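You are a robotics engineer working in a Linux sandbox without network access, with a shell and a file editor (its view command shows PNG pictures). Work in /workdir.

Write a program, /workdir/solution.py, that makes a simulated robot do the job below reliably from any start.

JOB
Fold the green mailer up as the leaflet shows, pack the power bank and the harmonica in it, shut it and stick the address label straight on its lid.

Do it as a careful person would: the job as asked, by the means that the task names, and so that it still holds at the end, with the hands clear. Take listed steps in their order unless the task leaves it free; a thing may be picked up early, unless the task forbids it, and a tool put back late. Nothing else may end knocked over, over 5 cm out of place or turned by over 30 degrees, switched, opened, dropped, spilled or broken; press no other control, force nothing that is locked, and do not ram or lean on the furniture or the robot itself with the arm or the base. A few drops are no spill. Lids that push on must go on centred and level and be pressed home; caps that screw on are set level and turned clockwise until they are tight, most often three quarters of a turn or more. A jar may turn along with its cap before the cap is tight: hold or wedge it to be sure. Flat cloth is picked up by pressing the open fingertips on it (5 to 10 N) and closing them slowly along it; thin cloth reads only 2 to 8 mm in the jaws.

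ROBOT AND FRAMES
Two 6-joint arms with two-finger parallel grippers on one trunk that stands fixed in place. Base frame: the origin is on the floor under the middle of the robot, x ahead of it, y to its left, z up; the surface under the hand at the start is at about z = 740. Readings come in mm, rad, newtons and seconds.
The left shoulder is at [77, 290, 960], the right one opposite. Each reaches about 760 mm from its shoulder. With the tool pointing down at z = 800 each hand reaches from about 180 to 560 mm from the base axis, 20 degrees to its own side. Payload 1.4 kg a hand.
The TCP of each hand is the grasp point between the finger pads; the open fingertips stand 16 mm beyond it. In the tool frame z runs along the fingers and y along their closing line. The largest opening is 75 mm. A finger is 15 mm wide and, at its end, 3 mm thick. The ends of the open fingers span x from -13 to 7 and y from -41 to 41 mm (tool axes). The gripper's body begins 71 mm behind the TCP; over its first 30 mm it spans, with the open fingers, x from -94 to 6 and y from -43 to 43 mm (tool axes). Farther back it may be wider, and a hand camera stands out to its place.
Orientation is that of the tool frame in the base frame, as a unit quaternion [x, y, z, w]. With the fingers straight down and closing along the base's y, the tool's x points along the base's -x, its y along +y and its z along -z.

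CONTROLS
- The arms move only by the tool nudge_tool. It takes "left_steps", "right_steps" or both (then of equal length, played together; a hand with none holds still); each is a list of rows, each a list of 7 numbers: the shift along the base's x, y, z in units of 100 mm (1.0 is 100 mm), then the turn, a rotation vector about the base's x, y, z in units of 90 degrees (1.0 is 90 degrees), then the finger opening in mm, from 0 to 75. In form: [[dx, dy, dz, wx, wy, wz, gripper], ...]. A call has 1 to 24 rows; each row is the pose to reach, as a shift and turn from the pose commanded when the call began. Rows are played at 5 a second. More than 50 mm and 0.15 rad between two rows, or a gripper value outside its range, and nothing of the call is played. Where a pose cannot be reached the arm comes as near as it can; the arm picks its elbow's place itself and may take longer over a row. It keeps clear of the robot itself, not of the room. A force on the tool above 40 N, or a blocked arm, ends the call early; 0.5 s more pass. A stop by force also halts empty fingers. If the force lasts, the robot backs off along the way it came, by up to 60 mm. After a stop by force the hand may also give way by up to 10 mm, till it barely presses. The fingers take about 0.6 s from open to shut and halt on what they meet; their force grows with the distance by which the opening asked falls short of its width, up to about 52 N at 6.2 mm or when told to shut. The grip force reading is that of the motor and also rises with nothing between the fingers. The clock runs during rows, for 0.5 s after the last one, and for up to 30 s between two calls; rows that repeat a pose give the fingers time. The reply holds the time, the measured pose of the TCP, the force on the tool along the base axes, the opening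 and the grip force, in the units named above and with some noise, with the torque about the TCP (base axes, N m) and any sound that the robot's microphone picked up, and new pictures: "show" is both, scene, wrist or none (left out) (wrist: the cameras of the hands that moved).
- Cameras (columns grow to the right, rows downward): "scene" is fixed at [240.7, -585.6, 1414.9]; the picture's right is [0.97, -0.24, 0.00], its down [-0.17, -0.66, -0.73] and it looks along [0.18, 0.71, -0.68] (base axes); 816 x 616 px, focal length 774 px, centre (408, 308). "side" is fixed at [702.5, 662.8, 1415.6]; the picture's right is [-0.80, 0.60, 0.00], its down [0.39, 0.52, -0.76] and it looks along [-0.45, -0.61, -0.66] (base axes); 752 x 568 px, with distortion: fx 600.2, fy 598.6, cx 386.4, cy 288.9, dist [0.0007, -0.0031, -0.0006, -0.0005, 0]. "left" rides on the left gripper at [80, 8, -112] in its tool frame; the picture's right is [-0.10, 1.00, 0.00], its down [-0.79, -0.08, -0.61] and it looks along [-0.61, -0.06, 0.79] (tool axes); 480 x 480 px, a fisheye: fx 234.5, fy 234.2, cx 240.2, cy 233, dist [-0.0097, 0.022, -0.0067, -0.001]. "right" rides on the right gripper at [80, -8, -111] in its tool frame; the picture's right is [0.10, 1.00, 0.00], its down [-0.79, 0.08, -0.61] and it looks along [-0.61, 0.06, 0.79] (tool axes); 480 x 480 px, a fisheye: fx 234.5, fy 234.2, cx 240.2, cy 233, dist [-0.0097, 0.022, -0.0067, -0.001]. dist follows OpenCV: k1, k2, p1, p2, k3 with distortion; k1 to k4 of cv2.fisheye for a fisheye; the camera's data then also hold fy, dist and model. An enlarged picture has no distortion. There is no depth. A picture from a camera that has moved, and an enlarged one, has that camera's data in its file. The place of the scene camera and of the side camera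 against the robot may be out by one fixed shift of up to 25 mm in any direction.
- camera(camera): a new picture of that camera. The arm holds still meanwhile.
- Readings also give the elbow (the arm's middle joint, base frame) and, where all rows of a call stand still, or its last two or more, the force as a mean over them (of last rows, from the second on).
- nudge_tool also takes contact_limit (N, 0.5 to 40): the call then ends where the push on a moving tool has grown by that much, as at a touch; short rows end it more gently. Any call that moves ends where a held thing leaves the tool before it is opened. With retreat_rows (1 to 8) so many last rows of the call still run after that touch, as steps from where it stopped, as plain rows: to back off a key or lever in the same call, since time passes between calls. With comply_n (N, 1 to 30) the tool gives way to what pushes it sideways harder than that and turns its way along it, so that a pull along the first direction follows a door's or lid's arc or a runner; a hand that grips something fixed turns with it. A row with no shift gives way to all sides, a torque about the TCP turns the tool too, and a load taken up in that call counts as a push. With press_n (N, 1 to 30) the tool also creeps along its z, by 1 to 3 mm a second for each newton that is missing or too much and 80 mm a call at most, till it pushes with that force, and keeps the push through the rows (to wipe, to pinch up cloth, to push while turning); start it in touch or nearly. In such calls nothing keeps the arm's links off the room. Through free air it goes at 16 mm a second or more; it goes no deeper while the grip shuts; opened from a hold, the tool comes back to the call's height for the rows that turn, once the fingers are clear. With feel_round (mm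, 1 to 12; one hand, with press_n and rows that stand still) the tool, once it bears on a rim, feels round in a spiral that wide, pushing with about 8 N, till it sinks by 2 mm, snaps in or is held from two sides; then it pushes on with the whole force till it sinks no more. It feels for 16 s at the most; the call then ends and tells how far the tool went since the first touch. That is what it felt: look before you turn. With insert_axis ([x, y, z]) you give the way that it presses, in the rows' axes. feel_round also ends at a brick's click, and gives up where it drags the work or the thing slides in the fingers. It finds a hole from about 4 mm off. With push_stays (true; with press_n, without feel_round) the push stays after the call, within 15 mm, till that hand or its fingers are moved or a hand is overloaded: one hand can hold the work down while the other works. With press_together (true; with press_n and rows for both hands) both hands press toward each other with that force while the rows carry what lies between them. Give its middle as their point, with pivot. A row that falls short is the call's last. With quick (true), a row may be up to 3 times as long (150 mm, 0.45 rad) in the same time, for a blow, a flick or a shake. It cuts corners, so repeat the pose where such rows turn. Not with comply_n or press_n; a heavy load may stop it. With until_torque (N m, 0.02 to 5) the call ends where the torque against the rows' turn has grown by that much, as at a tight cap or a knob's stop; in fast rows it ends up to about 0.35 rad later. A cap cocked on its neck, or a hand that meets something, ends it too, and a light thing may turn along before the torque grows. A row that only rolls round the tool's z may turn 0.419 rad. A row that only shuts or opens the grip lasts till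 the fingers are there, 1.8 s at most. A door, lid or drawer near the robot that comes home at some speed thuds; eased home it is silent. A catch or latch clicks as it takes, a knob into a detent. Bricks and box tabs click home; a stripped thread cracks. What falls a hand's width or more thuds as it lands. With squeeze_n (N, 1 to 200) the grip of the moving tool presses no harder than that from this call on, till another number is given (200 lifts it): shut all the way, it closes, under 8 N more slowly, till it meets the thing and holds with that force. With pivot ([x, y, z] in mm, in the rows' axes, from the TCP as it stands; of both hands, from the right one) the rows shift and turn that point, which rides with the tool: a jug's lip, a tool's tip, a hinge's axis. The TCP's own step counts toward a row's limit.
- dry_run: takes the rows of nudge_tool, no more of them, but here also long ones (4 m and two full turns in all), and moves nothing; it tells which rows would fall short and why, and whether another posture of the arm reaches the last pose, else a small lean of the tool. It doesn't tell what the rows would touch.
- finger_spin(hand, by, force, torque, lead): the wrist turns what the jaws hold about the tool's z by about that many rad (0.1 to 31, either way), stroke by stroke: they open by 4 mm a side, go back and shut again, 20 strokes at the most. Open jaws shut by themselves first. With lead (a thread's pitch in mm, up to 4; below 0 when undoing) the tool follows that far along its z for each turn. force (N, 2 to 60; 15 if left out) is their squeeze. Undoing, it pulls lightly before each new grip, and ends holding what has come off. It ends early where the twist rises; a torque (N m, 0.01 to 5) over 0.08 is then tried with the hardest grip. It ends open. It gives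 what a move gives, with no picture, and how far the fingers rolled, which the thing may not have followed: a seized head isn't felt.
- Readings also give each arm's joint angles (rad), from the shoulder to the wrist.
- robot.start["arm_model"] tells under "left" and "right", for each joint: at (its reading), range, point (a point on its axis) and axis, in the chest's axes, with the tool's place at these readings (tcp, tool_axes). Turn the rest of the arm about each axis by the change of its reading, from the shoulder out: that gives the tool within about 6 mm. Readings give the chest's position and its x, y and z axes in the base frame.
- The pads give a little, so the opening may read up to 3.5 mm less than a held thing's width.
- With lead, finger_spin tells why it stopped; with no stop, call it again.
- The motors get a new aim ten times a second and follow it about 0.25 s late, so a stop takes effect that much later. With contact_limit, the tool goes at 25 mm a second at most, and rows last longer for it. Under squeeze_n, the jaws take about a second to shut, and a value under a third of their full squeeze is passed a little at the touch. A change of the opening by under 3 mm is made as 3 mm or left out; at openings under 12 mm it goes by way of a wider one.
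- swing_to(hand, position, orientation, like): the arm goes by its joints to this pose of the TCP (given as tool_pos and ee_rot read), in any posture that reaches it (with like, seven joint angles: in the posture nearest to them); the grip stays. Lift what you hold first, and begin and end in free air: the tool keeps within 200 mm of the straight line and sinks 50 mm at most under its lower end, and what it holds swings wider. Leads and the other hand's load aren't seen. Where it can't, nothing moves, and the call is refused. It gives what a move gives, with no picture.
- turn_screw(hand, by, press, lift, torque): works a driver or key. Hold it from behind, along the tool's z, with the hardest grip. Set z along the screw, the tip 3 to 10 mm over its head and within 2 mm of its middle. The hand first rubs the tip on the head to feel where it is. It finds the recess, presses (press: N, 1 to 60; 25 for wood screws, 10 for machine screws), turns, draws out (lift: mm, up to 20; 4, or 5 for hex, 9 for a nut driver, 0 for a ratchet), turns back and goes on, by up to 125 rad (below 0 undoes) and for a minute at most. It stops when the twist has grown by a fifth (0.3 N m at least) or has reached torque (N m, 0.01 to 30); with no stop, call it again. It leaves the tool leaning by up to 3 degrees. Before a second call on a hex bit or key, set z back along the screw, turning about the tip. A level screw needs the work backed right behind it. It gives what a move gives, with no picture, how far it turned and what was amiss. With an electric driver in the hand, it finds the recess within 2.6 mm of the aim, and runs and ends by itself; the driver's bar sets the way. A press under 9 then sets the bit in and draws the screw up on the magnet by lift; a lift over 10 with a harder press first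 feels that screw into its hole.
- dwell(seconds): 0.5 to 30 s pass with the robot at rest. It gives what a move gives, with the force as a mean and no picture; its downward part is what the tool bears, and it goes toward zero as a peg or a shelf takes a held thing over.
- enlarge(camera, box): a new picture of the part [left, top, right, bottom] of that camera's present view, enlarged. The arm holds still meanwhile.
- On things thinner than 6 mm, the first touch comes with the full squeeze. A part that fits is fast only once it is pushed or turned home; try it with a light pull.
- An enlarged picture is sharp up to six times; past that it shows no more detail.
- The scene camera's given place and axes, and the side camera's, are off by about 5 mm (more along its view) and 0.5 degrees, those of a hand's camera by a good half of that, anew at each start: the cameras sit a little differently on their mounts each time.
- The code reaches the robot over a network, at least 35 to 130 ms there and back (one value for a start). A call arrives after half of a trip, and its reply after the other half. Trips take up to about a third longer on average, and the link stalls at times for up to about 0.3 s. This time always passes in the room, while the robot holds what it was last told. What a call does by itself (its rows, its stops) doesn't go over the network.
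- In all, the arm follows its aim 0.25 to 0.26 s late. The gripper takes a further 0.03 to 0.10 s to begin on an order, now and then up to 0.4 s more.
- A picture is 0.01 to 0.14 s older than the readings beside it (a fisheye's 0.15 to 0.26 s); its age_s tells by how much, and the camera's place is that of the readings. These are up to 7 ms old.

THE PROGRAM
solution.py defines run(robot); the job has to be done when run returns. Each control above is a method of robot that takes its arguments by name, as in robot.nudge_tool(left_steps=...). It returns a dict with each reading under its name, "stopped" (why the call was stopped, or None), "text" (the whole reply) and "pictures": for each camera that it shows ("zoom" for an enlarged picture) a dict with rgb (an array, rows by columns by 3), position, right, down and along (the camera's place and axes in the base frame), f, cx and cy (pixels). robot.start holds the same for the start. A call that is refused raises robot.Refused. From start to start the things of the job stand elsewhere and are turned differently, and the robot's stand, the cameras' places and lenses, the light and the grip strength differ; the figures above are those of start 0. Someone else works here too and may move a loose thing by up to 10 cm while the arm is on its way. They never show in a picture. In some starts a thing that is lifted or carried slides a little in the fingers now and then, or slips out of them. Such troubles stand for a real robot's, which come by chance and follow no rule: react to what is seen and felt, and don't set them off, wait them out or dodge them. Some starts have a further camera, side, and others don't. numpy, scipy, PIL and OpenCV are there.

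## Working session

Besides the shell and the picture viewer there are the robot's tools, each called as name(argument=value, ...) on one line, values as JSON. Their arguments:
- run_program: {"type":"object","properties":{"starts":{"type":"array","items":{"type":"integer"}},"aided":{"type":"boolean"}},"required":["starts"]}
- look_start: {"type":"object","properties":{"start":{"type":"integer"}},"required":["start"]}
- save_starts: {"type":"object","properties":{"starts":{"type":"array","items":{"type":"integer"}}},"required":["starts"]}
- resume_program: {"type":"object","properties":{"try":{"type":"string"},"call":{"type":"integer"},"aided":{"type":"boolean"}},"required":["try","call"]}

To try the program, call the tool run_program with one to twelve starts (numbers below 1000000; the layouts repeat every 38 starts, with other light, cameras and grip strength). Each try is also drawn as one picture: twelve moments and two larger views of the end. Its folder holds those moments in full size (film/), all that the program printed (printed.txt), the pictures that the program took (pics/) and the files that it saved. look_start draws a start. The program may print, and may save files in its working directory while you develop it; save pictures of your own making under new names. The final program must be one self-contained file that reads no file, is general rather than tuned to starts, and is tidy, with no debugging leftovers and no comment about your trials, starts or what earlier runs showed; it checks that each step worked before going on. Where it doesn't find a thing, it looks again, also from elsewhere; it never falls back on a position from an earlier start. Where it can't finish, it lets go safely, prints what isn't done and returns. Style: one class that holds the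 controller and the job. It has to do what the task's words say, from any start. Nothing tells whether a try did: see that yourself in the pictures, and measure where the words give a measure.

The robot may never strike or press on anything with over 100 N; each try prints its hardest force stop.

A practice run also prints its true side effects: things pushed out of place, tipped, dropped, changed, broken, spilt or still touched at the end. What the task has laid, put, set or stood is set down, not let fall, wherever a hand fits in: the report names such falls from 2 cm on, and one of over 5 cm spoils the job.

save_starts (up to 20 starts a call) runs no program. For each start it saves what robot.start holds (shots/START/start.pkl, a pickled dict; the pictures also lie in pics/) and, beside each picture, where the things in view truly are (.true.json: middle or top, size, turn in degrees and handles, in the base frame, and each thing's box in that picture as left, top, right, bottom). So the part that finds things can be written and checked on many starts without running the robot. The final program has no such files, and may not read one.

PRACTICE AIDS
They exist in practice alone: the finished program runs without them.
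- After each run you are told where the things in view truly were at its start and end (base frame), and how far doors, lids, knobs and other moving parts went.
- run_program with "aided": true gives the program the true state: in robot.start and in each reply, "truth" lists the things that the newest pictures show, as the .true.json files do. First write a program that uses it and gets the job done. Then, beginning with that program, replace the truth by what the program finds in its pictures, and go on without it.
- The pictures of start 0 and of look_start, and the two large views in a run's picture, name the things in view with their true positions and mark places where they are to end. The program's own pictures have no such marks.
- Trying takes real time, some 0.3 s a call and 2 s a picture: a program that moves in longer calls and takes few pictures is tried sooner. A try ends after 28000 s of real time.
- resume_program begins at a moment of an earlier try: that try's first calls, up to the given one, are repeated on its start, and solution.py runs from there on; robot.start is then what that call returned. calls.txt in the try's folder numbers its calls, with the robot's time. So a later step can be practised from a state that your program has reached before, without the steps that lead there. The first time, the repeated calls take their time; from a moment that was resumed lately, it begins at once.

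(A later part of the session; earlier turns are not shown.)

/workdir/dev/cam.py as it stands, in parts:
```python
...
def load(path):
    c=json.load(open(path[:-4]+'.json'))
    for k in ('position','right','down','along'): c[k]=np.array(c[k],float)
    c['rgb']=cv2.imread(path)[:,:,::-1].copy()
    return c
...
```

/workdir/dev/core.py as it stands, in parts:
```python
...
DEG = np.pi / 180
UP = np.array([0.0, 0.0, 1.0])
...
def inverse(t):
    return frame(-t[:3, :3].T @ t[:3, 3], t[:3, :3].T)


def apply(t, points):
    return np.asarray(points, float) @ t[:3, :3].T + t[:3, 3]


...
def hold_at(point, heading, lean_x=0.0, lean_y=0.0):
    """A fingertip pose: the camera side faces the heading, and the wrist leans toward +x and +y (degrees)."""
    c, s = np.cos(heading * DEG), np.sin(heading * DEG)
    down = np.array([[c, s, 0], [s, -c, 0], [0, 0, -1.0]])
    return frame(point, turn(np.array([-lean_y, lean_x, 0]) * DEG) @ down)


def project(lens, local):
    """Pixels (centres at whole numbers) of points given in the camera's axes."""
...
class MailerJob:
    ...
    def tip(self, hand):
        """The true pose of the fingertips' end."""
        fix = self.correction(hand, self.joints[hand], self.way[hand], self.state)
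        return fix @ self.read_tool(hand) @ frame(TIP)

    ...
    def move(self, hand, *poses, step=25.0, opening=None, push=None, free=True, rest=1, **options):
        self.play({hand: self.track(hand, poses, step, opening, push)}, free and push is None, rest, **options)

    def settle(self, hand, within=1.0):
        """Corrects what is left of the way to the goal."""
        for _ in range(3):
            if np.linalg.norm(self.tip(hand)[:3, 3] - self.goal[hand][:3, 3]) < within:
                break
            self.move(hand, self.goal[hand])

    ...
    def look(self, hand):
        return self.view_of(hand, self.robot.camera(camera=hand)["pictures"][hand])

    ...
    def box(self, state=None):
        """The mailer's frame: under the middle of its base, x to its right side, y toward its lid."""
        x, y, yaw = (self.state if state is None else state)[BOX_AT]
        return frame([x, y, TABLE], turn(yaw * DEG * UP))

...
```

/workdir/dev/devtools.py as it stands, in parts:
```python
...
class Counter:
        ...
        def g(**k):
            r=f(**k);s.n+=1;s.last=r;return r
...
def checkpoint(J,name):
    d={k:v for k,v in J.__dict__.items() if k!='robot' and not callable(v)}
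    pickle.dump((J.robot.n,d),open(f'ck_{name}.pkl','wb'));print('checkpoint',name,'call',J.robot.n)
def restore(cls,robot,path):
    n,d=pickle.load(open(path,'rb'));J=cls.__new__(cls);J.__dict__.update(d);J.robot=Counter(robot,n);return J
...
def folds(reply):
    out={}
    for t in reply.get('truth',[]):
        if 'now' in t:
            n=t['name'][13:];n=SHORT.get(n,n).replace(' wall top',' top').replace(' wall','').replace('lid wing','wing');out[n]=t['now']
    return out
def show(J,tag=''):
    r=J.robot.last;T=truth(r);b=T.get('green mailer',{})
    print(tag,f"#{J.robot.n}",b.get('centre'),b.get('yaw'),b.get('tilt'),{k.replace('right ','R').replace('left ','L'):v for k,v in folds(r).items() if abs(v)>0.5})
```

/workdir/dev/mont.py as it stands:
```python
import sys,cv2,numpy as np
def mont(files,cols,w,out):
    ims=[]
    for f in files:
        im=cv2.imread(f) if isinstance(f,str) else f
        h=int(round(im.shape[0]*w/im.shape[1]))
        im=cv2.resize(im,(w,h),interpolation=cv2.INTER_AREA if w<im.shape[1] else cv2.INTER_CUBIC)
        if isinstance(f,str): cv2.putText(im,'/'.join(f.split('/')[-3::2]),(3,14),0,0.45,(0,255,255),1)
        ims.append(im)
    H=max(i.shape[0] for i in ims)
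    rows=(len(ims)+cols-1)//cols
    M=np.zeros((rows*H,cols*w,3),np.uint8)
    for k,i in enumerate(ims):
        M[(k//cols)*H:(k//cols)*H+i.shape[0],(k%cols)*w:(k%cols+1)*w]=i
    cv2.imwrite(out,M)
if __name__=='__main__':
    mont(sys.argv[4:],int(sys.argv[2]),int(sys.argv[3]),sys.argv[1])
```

View /workdir/view/a.png

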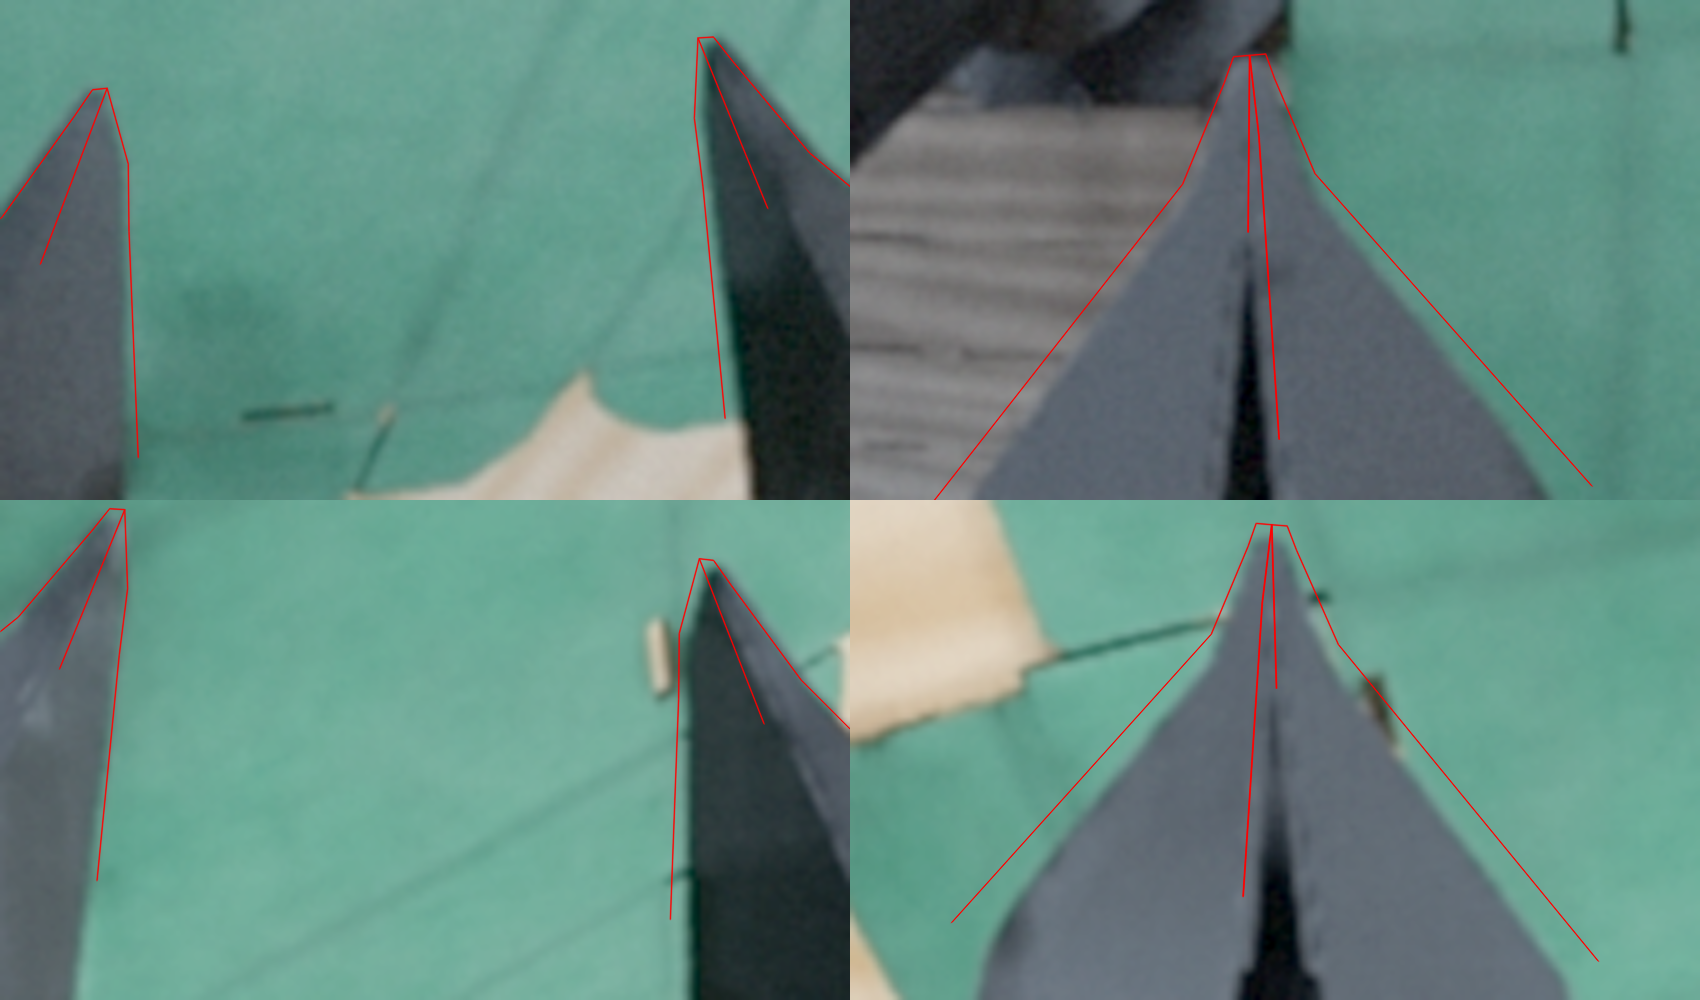

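```bash
cd /workdir; cat >> dev/devtools.py <<'E'
def snap(J,cam='side',size=330,at=(0,20,30)):
    from core import project,apply
    c=J.fixed[cam];P=apply(J.box(),at)-c['position']
    loc=np.array([P@c['right'],P@c['down'],P@c['along']]);u=project({k:v for k,v in c.items() if k!='model'},loc);w=size/2*c['f']/loc[2]
    H,W=c['shape']
    b=[int(max(0,u[0]-w*1.32)),int(max(0,u[1]-w)),int(min(W,u[0]+w*1.32)),int(min(H,u[1]+w))]
    return J.robot.enlarge(camera=cam,box=b)
def fixed(J,start):
    st=pickle.load(open(f'/workdir/shots/{start}/start.pkl','rb'))
    J.fixed={k:{**{a:b for a,b in p.items() if a!='rgb'},'shape':p['rgb'].shape[:2]} for k,p in st['pictures'].items()}
def where(J,h):
    from core import inverse
    t=inverse(J.box())@J.tip(h);g=inverse(J.box())@J.goal[h]
    return f"{h[0]} tip {t[:3,3]} goal {g[:3,3]} F {J.box()[:3,:3].T@np.array(J.reply[h+'_contact_force'])}"
E
cat > solution.py <<'E'
import sys,pickle,copy
sys.path.insert(0,'/workdir/dev')
from core import *
from devtools import *
def run(robot):
    J=restore(MailerJob,robot,'/workdir/runs/008_start28/ck_cal.pkl');fixed(J,28)
    B=J.box();P=lambda *a,**k:B@hold_at(*a,**k)
    J.move('left',P([-70,10,120],-100,-25),P([-70,10,10],-100,-25),opening=0);J.settle('left')
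    J.move('left',P([-70,10,2],-100,-25),step=3,free=False);print(where(J,'left'))
    for f in(4,8,12):
        J.move('left',J.goal['left'],push=-f*UP,rest=2);print(f,where(J,'left'))
    W=lambda y,z,l=-20:P([50,y,z],0,10,l)
    J.move('right',W(-130,120),W(-130,10),opening=0);J.settle('right');print(where(J,'right'))
    J.move('right',W(-128,-1),step=3,push=-1*UP);print(where(J,'right'))
    J.move('right',W(-119,-1),step=3,push=-1*UP);print(where(J,'right'));show(J)
    J.move('right',W(-117,0),step=3,push=B[:3,:3]@[0,3,0]);print(where(J,'right'));show(J)
    snap(J)
    def arc(a,r): return W(-58.9-r*np.cos(a*DEG)-1,r*np.sin(a*DEG))
    for a in(8,16,30,45):
        J.move('right',arc(a,55),step=3,push=B[:3,:3]@[0,2,0]);print(where(J,'right'));show(J,a)
    snap(J)
    J.move('right',W(-130,38),step=8);show(J,'released')
    J.robot.dwell(seconds=10);show(J,'10s')
    checkpoint(J,'a')
    J.move('right',W(-128,5),step=8)
    for y,z in((-75,35),(-62,40),(-45,40),(-30,36),(-20,28)):
        J.move('right',W(y,z),step=6,free=False);print(where(J,'right'));show(J,'push')
        if y in(-62,-20):snap(J)
        J.move('right',W(-115,30),step=8,free=False);show(J,'  released')
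    J.robot.dwell(seconds=20);show(J,'20s')
    snap(J);J.look('left');J.look('right')
    checkpoint(J,'b')
E
```

```text
(no output)
```

resume_program(try="runs/008_start28", call=32, aided=true)

```text
start 28: the program ran to its end; ended at 161 s after 39 calls; force stops 0; side effects: parcel is still touched; picture: runs/009_start28/film.png
truly, at the start (base frame, mm): green mailer middle [442.0, -14.0, 741.0], turned -89.0 degrees; power bank middle [601.0, 233.0, 749.0], turned -97.0 degrees; green mailer inside top [446.0, -14.0, 743.0], turned -89.0 degrees; harmonica middle [452.0, 264.0, 749.0], turned -114.0 degrees; address label middle [607.0, -338.0, 815.0], turned -122.0 degrees; green mailer right front ear middle [357.0, -141.0, 741.0], turned to -0.0 degrees (shut 90.0, open 0.0); green mailer front wall middle [354.0, -15.0, 741.0], turned to 0.0 degrees (shut 90.0, open 0.0); green mailer right outer wall middle [444.0, -146.0, 741.0], turned to -0.0 degrees (shut 90.0, open 0.0); green mailer right wall top middle [444.0, -179.0, 741.0], turned to 0.0 degrees (shut 90.0, open 0.0); green mailer right inner wall middle [445.0, -211.0, 741.0], turned to 0.0 degrees (shut 90.0, open 0.0); green mailer left front ear middle [353.0, 111.0, 741.0], turned to -0.0 degrees (shut 90.0, open 0.0); green mailer right back ear middle [530.0, -139.0, 741.0], turned to 0.0 degrees (shut 90.0, open 0.0); green mailer back wall middle [530.0, -13.0, 741.0], turned to -0.0 degrees (shut 90.0, open 0.0); green mailer left outer wall middle [440.0, 119.0, 741.0], turned to -0.0 degrees (shut 90.0, open 0.0); green mailer left wall top middle [439.0, 151.0, 741.0], turned to 0.0 degrees (shut 90.0, open 0.0); green mailer left back ear middle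 [526.0, 113.0, 741.0], turned to 0.0 degrees (shut 90.0, open 0.0)
truly, at the end (base frame, mm): green mailer middle [442.0, -14.0, 741.0], turned -89.0 degrees; power bank middle [601.0, 233.0, 749.0], turned -97.0 degrees; green mailer inside top [446.0, -14.0, 743.0], turned -89.0 degrees; harmonica middle [452.0, 264.0, 749.0], turned -114.0 degrees; address label middle [607.0, -338.0, 815.0], turned -122.0 degrees; green mailer left outer wall middle [439.0, 118.0, 742.0], turned to 0.0 degrees (shut 90.0, open 0.0); green mailer front wall middle [355.0, -16.0, 742.0], turned to 1.2 degrees (shut 90.0, open 0.0); green mailer left back ear middle [526.0, 114.0, 741.0], turned to 0.0 degrees (shut 90.0, open 0.0); green mailer left wall top middle [439.0, 151.0, 742.0], turned to -0.0 degrees (shut 90.0, open 0.0); green mailer right front ear middle [358.0, -142.0, 742.0], turned to -0.0 degrees (shut 90.0, open 0.0); green mailer back wall middle [530.0, -12.0, 741.0], turned to 0.0 degrees (shut 90.0, open 0.0); green mailer left front ear middle [353.0, 110.0, 742.0], turned to -0.0 degrees (shut 90.0, open 0.0); green mailer left inner wall middle [438.0, 183.0, 742.0], turned to -0.0 degrees (shut 90.0, open 0.0); green mailer right outer wall middle [445.0, -147.0, 741.0], turned to -0.0 degrees (shut 90.0, open 0.0); green mailer left lid wing middle [616.0, 103.0, 742.0], turned to 0.0 degrees (shut 90.0, open 0.0); green mailer right wall top middle [446.0, -179.0, 741.0], turned to -0.0 degrees (shut 90.0, open 0.0)
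truly, parts that move: green mailer right front ear turns from 90 (shut) to 0 (open) degrees: -0 at the start, -0 to -0 on the way, -0 at the end; green mailer front wall turns from 90 (shut) to 0 (open) degrees: 0 at the start, 0 to 2.6 on the way, 1.2 at the end; green mailer right outer wall turns from 90 (shut) to 0 (open) degrees: -0 at the start, -0 to -0 on the way, -0 at the end; green mailer right wall top turns from 90 (shut) to 0 (open) degrees: 0 at the start, 0 to 0 on the way, -0 at the end; green mailer right inner wall turns from 90 (shut) to 0 (open) degrees: 0 at the start, 0 to 0 on the way, 0 at the end; green mailer left front ear turns from 90 (shut) to 0 (open) degrees: -0 at the start, -0 to -0 on the way, -0 at the end; green mailer right back ear turns from 90 (shut) to 0 (open) degrees: 0 at the start, 0 to 0 on the way, 0 at the end; green mailer back wall turns from 90 (shut) to 0 (open) degrees: -0 at the start, -0 to -0 on the way, 0 at the end
l tip [-68.9  12.1   6.2] goal [-70.0  10.0   2.0] F [0.2 0.2 3.9]
4 l tip [-70.3  13.1   4.7] goal [-70.0  10.0   2.0] F [0.0 0.2 7.9]
8 l tip [-71.2  13.0   4.2] goal [-70.0  10.0   2.0] F [-0.9 -2.0 12.1]
12 l tip [-71.4  13.5   3.7] goal [-70.0  10.0   2.0] F [-3.0 -7.0 14.8]
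r tip [  49.4 -129.6   10.3] goal [  50.0 -130.0   10.0] F [-4.9  2.7 -2.8]
r tip [  51.0 -129.2   -2.9] goal [  50.0 -128.0   -1.0] F [-0.4 -1.8  3.2]
r tip [  52.5 -122.7   -4.0] goal [  50.0 -119.0   -1.0] F [ 3.7 -5.5  2.7]
 #45 [442.0, -14.0, 741.0] -89.0 0 {}
r tip [  53.0 -117.9   -2.1] goal [  50.0 -117.0    0.0] F [-2.3 -3.5 -5.8]
 #46 [442.0, -14.0, 741.0] -89.0 0 {}
r tip [  52.4 -117.4    4.3] goal [  50.0 -114.4    7.7] F [-1.5 -4.1 -7.0]
8 #48 [442.0, -14.0, 741.0] -89.0 0 {'front': 2.6}
r tip [  45.1 -101.2   20.3] goal [  50.0 -112.8   15.2] F [-0.7 -1.4 -5.4]
16 #49 [442.0, -14.0, 741.0] -89.0 0 {'front': 1.2}
r tip [ 46.2 -95.5  32.4] goal [  50.0 -107.5   27.5] F [-0.7 -1.5 -5.7]
30 #50 [442.0, -14.0, 741.0] -89.0 0 {'front': 1.2}
r tip [ 46.8 -87.0  43.9] goal [ 50.0 -98.8  38.9] F [-1.1 -0.4 -5.1]
45 #51 [442.0, -14.0, 741.0] -89.0 0 {'front': 1.2}
released #53 [442.0, -14.0, 741.0] -89.0 0 {'front': 1.2}
10s #54 [442.0, -14.0, 741.0] -89.0 0 {'front': 1.2}
checkpoint a call 54
r tip [ 49.7 -74.8  35.7] goal [ 50.0 -75.0  35.0] F [ 4.5 -6.6  2.1]
push #56 [442.0, -14.0, 741.0] -89.0 0 {'front': 1.2}
  released #57 [442.0, -14.0, 741.0] -89.0 0 {'front': 1.2}
r tip [ 50.5 -61.7  40.4] goal [ 50.0 -62.0  40.0] F [ 4.9 -5.0  1.9]
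push #58 [442.0, -14.0, 741.0] -89.0 0 {'front': 1.2}
  released #60 [442.0, -14.0, 741.0] -89.0 0 {'front': 1.2}
r tip [ 50.4 -45.6  40.4] goal [ 50.0 -45.0  40.0] F [ 4.9 -6.2  0.5]
push #61 [442.0, -14.0, 741.0] -89.0 0 {'front': 1.2}
  released #62 [442.0, -14.0, 741.0] -89.0 0 {'front': 1.2}
r tip [ 50.7 -30.0  36.5] goal [ 50.0 -30.0  36.0] F [ 3.5 -5.7  1.2]
push #63 [442.0, -14.0, 741.0] -89.0 0 {'front': 1.2}
  released #64 [442.0, -14.0, 741.0] -89.0 0 {'front': 1.2}
r tip [ 50.0 -19.7  28.6] goal [ 50.0 -20.0  28.0] F [ 4.0 -6.3  1.7]
push #65 [442.0, -14.0, 741.0] -89.0 0 {'front': 1.2}
  released #67 [442.0, -14.0, 741.0] -89.0 0 {'front': 1.2}
20s #68 [442.0, -14.0, 741.0] -89.0 0 {'front': 1.2}
checkpoint b call 71
```

```bash
cd /workdir; ls runs/009_start28/pics | grep png | tr '\n' ' '; python3 dev/mont.py view/a.png 2 700 $(ls runs/009_start28/pics/*zoom.png | head -2)
cat > solution.py <<'E'
import sys,pickle,copy
sys.path.insert(0,'/workdir/dev')
from core import *
from devtools import *
def run(robot):
    J=restore(MailerJob,robot,'/workdir/runs/009_start28/ck_a.pkl');fixed(J,28)
    B=J.box();P=lambda *a,**k:B@hold_at(*a,**k)
    J.move('left',J.goal['left'],push=-18*UP)
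    for lean,f in((-20,7),(-35,7),(-10,7),(-25,12)):
        W=lambda y,z:P([50,y,z],0,10,lean)
        print('lean',lean,'f',f)
        J.move('right',W(-130,20),W(-130,8),opening=0)
        J.move('right',W(-128,-3),W(-120,-3),step=3,push=-1*UP)
        F=B[:3,:3]@[0,f,0]
        J.move('right',W(-119,-3),step=3,push=F);print(where(J,'right'));show(J)
        if f==7 and lean==-20:snap(J,size=120,at=(50,-118,10));snap(J,'scene',size=120,at=(50,-118,10))
        for z in(0,2,4,7,10,14):
            J.move('right',W(-119+z*z/120,z),step=1.5,push=F);print(where(J,'right'),folds(J.reply).get('front'))
            if np.linalg.norm(J.tip('right')[:3,3]-J.goal['right'][:3,3])>12:break
        J.move('right',W(-130,30),step=8);show(J,'released')
        if folds(J.reply)['front']>8:break
    snap(J)
    checkpoint(J,'b')
E
```

```text
061_zoom.png 067_zoom.png 076_zoom.png 085_zoom.png 090_zoom.png 091_left.png 092_right.png 
```

View /workdir/view/a.png

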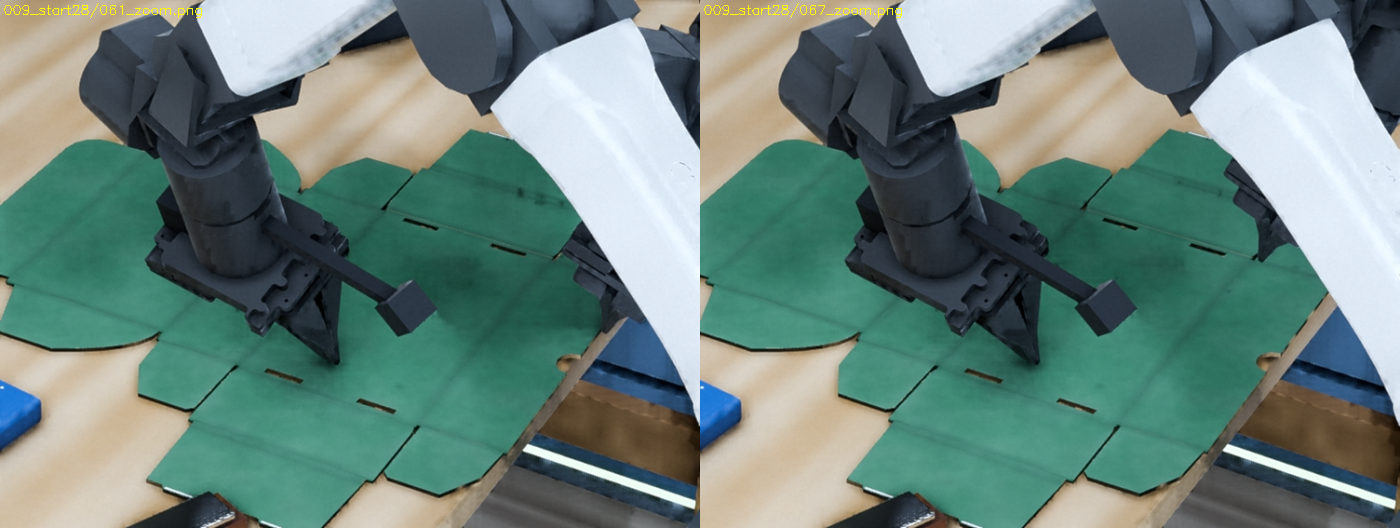

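resume_program(try="runs/009_start28", call=54, aided=true)

```text
start 28: the program ran to its end; ended at 157 s after 36 calls; force stops 0; side effects: parcel is still touched; picture: runs/010_start28/film.png
truly, at the start (base frame, mm): green mailer middle [442.0, -14.0, 741.0], turned -89.0 degrees; power bank middle [601.0, 233.0, 749.0], turned -97.0 degrees; green mailer inside top [446.0, -14.0, 743.0], turned -89.0 degrees; harmonica middle [452.0, 264.0, 749.0], turned -114.0 degrees; address label middle [607.0, -338.0, 815.0], turned -122.0 degrees; green mailer right front ear middle [357.0, -141.0, 741.0], turned to -0.0 degrees (shut 90.0, open 0.0); green mailer front wall middle [354.0, -15.0, 741.0], turned to 0.0 degrees (shut 90.0, open 0.0); green mailer right outer wall middle [444.0, -146.0, 741.0], turned to -0.0 degrees (shut 90.0, open 0.0); green mailer right wall top middle [444.0, -179.0, 741.0], turned to 0.0 degrees (shut 90.0, open 0.0); green mailer right inner wall middle [445.0, -211.0, 741.0], turned to 0.0 degrees (shut 90.0, open 0.0); green mailer left front ear middle [353.0, 111.0, 741.0], turned to -0.0 degrees (shut 90.0, open 0.0); green mailer right back ear middle [530.0, -139.0, 741.0], turned to 0.0 degrees (shut 90.0, open 0.0); green mailer back wall middle [530.0, -13.0, 741.0], turned to -0.0 degrees (shut 90.0, open 0.0); green mailer left outer wall middle [440.0, 119.0, 741.0], turned to -0.0 degrees (shut 90.0, open 0.0); green mailer left wall top middle [439.0, 151.0, 741.0], turned to 0.0 degrees (shut 90.0, open 0.0); green mailer left back ear middle [526.0, 113.0, 741.0], turned to 0.0 degrees (shut 90.0, open 0.0)
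truly, at the end (base frame, mm): green mailer middle [447.0, -15.0, 741.0], turned -86.0 degrees; power bank middle [601.0, 233.0, 749.0], turned -97.0 degrees; green mailer inside top [451.0, -15.0, 743.0], turned -86.0 degrees; harmonica middle [452.0, 264.0, 749.0], turned -114.0 degrees; address label middle [607.0, -338.0, 815.0], turned -122.0 degrees; green mailer left outer wall middle [439.0, 117.0, 742.0], turned to 0.0 degrees (shut 90.0, open 0.0); green mailer front wall middle [360.0, -21.0, 742.0], turned to 1.0 degrees (shut 90.0, open 0.0); green mailer left back ear middle [525.0, 117.0, 742.0], turned to 0.0 degrees (shut 90.0, open 0.0); green mailer left wall top middle [436.0, 150.0, 742.0], turned to -0.0 degrees (shut 90.0, open 0.0); green mailer back wall middle [535.0, -9.0, 742.0], turned to 0.0 degrees (shut 90.0, open 0.0); green mailer right front ear middle [369.0, -146.0, 742.0], turned to -0.0 degrees (shut 90.0, open 0.0); green mailer left front ear middle [352.0, 105.0, 742.0], turned to -0.0 degrees (shut 90.0, open 0.0); green mailer left inner wall middle [434.0, 181.0, 742.0], turned to -0.0 degrees (shut 90.0, open 0.0); green mailer left lid wing middle [615.0, 110.0, 742.0], turned to 0.0 degrees (shut 90.0, open 0.0); green mailer right outer wall middle [456.0, -147.0, 742.0], turned to 0.0 degrees (shut 90.0, open 0.0); green mailer lid middle [621.0, -3.0, 742.0], turned to -0.0 degrees (shut 90.0, open 0.0)
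truly, parts that move: green mailer right front ear turns from 90 (shut) to 0 (open) degrees: -0 at the start, -0 to -0 on the way, -0 at the end; green mailer front wall turns from 90 (shut) to 0 (open) degrees: 0 at the start, 0 to 12.9 on the way, 1 at the end; green mailer right outer wall turns from 90 (shut) to 0 (open) degrees: -0 at the start, -0 to -0 on the way, 0 at the end; green mailer right wall top turns from 90 (shut) to 0 (open) degrees: 0 at the start, 0 to 0 on the way, -0 at the end; green mailer right inner wall turns from 90 (shut) to 0 (open) degrees: 0 at the start, 0 to 0 on the way, 0 at the end; green mailer left front ear turns from 90 (shut) to 0 (open) degrees: -0 at the start, -0 to -0 on the way, -0 at the end; green mailer right back ear turns from 90 (shut) to 0 (open) degrees: 0 at the start, 0 to 0 on the way, -0 at the end; green mailer back wall turns from 90 (shut) to 0 (open) degrees: -0 at the start, -0 to -0 on the way, 0 at the end
lean -20 f 7
r tip [  55.4 -113.5   -1.6] goal [  50.0 -119.0   -3.0] F [ 1.9 -6.6 -3.1]
 #58 [444.0, -14.0, 741.0] -88.0 0 {'front': 2.3}
r tip [  55.7 -111.7   -0.8] goal [  50.0 -119.0    0.0] F [ 1.8 -2.7 -6.9] 2.4
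r tip [  55.5 -111.7    1.1] goal [  50.0 -119.0    2.0] F [ 0.6 -2.9 -8.6] 3.9
r tip [  55.7 -111.5    3.1] goal [  50.0 -118.9    4.0] F [ 2.0 -2.0 -7.7] 6.0
r tip [  55.5 -111.3    5.7] goal [  50.0 -118.6    7.0] F [ 0.7 -1.7 -8.2] 8.4
r tip [  55.1 -111.1    7.7] goal [  50.0 -118.2   10.0] F [ 0.5 -4.3 -9.6] 10.5
r tip [  55.3 -110.8   10.9] goal [  50.0 -117.4   14.0] F [ 0.2 -3.3 -9.0] 12.9
released #67 [445.0, -15.0, 741.0] -87.0 0 {}
lean -35 f 7
r tip [  50.3 -114.6   -1.5] goal [  50.0 -119.0   -3.0] F [ 0.8 -5.6 -6.6]
 #70 [445.0, -15.0, 741.0] -87.0 0 {}
r tip [  50.7 -113.1   -0.6] goal [  50.0 -119.0    0.0] F [-4.0  1.3 -7.4] 0.0
r tip [  49.4 -106.8   12.3] goal [  50.0 -119.0    2.0] F [-0.9 -0.5 -4.0] 0.9
released #73 [445.0, -15.0, 741.0] -87.0 0 {'front': 0.9}
lean -10 f 7
r tip [  52.6 -113.1   -1.1] goal [  50.0 -119.0   -3.0] F [ 2.3 -9.3  2.4]
 #76 [445.0, -15.0, 741.0] -87.0 0 {'front': 0.9}
r tip [  54.0 -111.3   -0.6] goal [  50.0 -119.0    0.0] F [ 2.3 -3.1 -7.1] 0.9
r tip [  54.0 -111.3   -0.5] goal [  50.0 -119.0    2.0] F [ 2.0 -4.2 -7.5] 0.9
r tip [  53.9 -111.2   -0.1] goal [  50.0 -118.9    4.0] F [ 1.0 -3.2 -7.8] 0.9
r tip [ 34.6 -85.4  24.5] goal [  50.0 -118.6    7.0] F [-1.0 -0.4 -3.1] 1.0
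released #81 [446.0, -15.0, 741.0] -87.0 0 {'front': 1.0}
lean -25 f 12
r tip [  53.4 -112.4   -2.0] goal [  50.0 -119.0   -3.0] F [-1.0 -7.9 -6.6]
 #84 [446.0, -15.0, 741.0] -87.0 0 {'front': 1.0}
r tip [  53.3 -110.8   -1.0] goal [  50.0 -119.0    0.0] F [-4.2 -1.6 -9.6] 1.0
r tip [  53.3 -110.8   -0.7] goal [  50.0 -119.0    2.0] F [ -4.8  -2.4 -10.6] 1.0
r tip [  53.5 -110.9   -0.6] goal [  50.0 -118.9    4.0] F [ -3.8  -2.1 -12.6] 1.0
r tip [ 34.0 -70.9  42.6] goal [  50.0 -118.6    7.0] F [ 0.0  0.0 -2.4] 1.0
released #89 [447.0, -15.0, 741.0] -86.0 0 {'front': 1.0}
checkpoint b call 90
```

```bash
cd /workdir; ls; ls dev runs; wc -l dev/*.py solution.py
```

```text
dev
pics
runs
shots
solution.py
start0
view
dev:
__pycache__
cam.py
core.py
devtools.py
fits005.pkl
fits007.pkl
flat.py
kin.py
leaf.py
mont.py
summ.py
t1.py
t10.py
t2.py
t3.py
t4.py
t5.py
t6.py
t7.py
t8.py
t9.py

runs:
003_start0
004_start0
005_start0
006_start0
007_start22
007_start28
008_start28
009_start28
010_start28
   27 dev/cam.py
  494 dev/core.py
   40 dev/devtools.py
   51 dev/flat.py
   38 dev/kin.py
    3 dev/leaf.py
   17 dev/mont.py
   11 dev/summ.py
    7 dev/t1.py
   20 dev/t10.py
   18 dev/t2.py
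   16 dev/t3.py
   28 dev/t4.py
   33 dev/t5.py
   22 dev/t6.py
   35 dev/t7.py
   18 dev/t8.py
   16 dev/t9.py
   23 solution.py
  917 total
```

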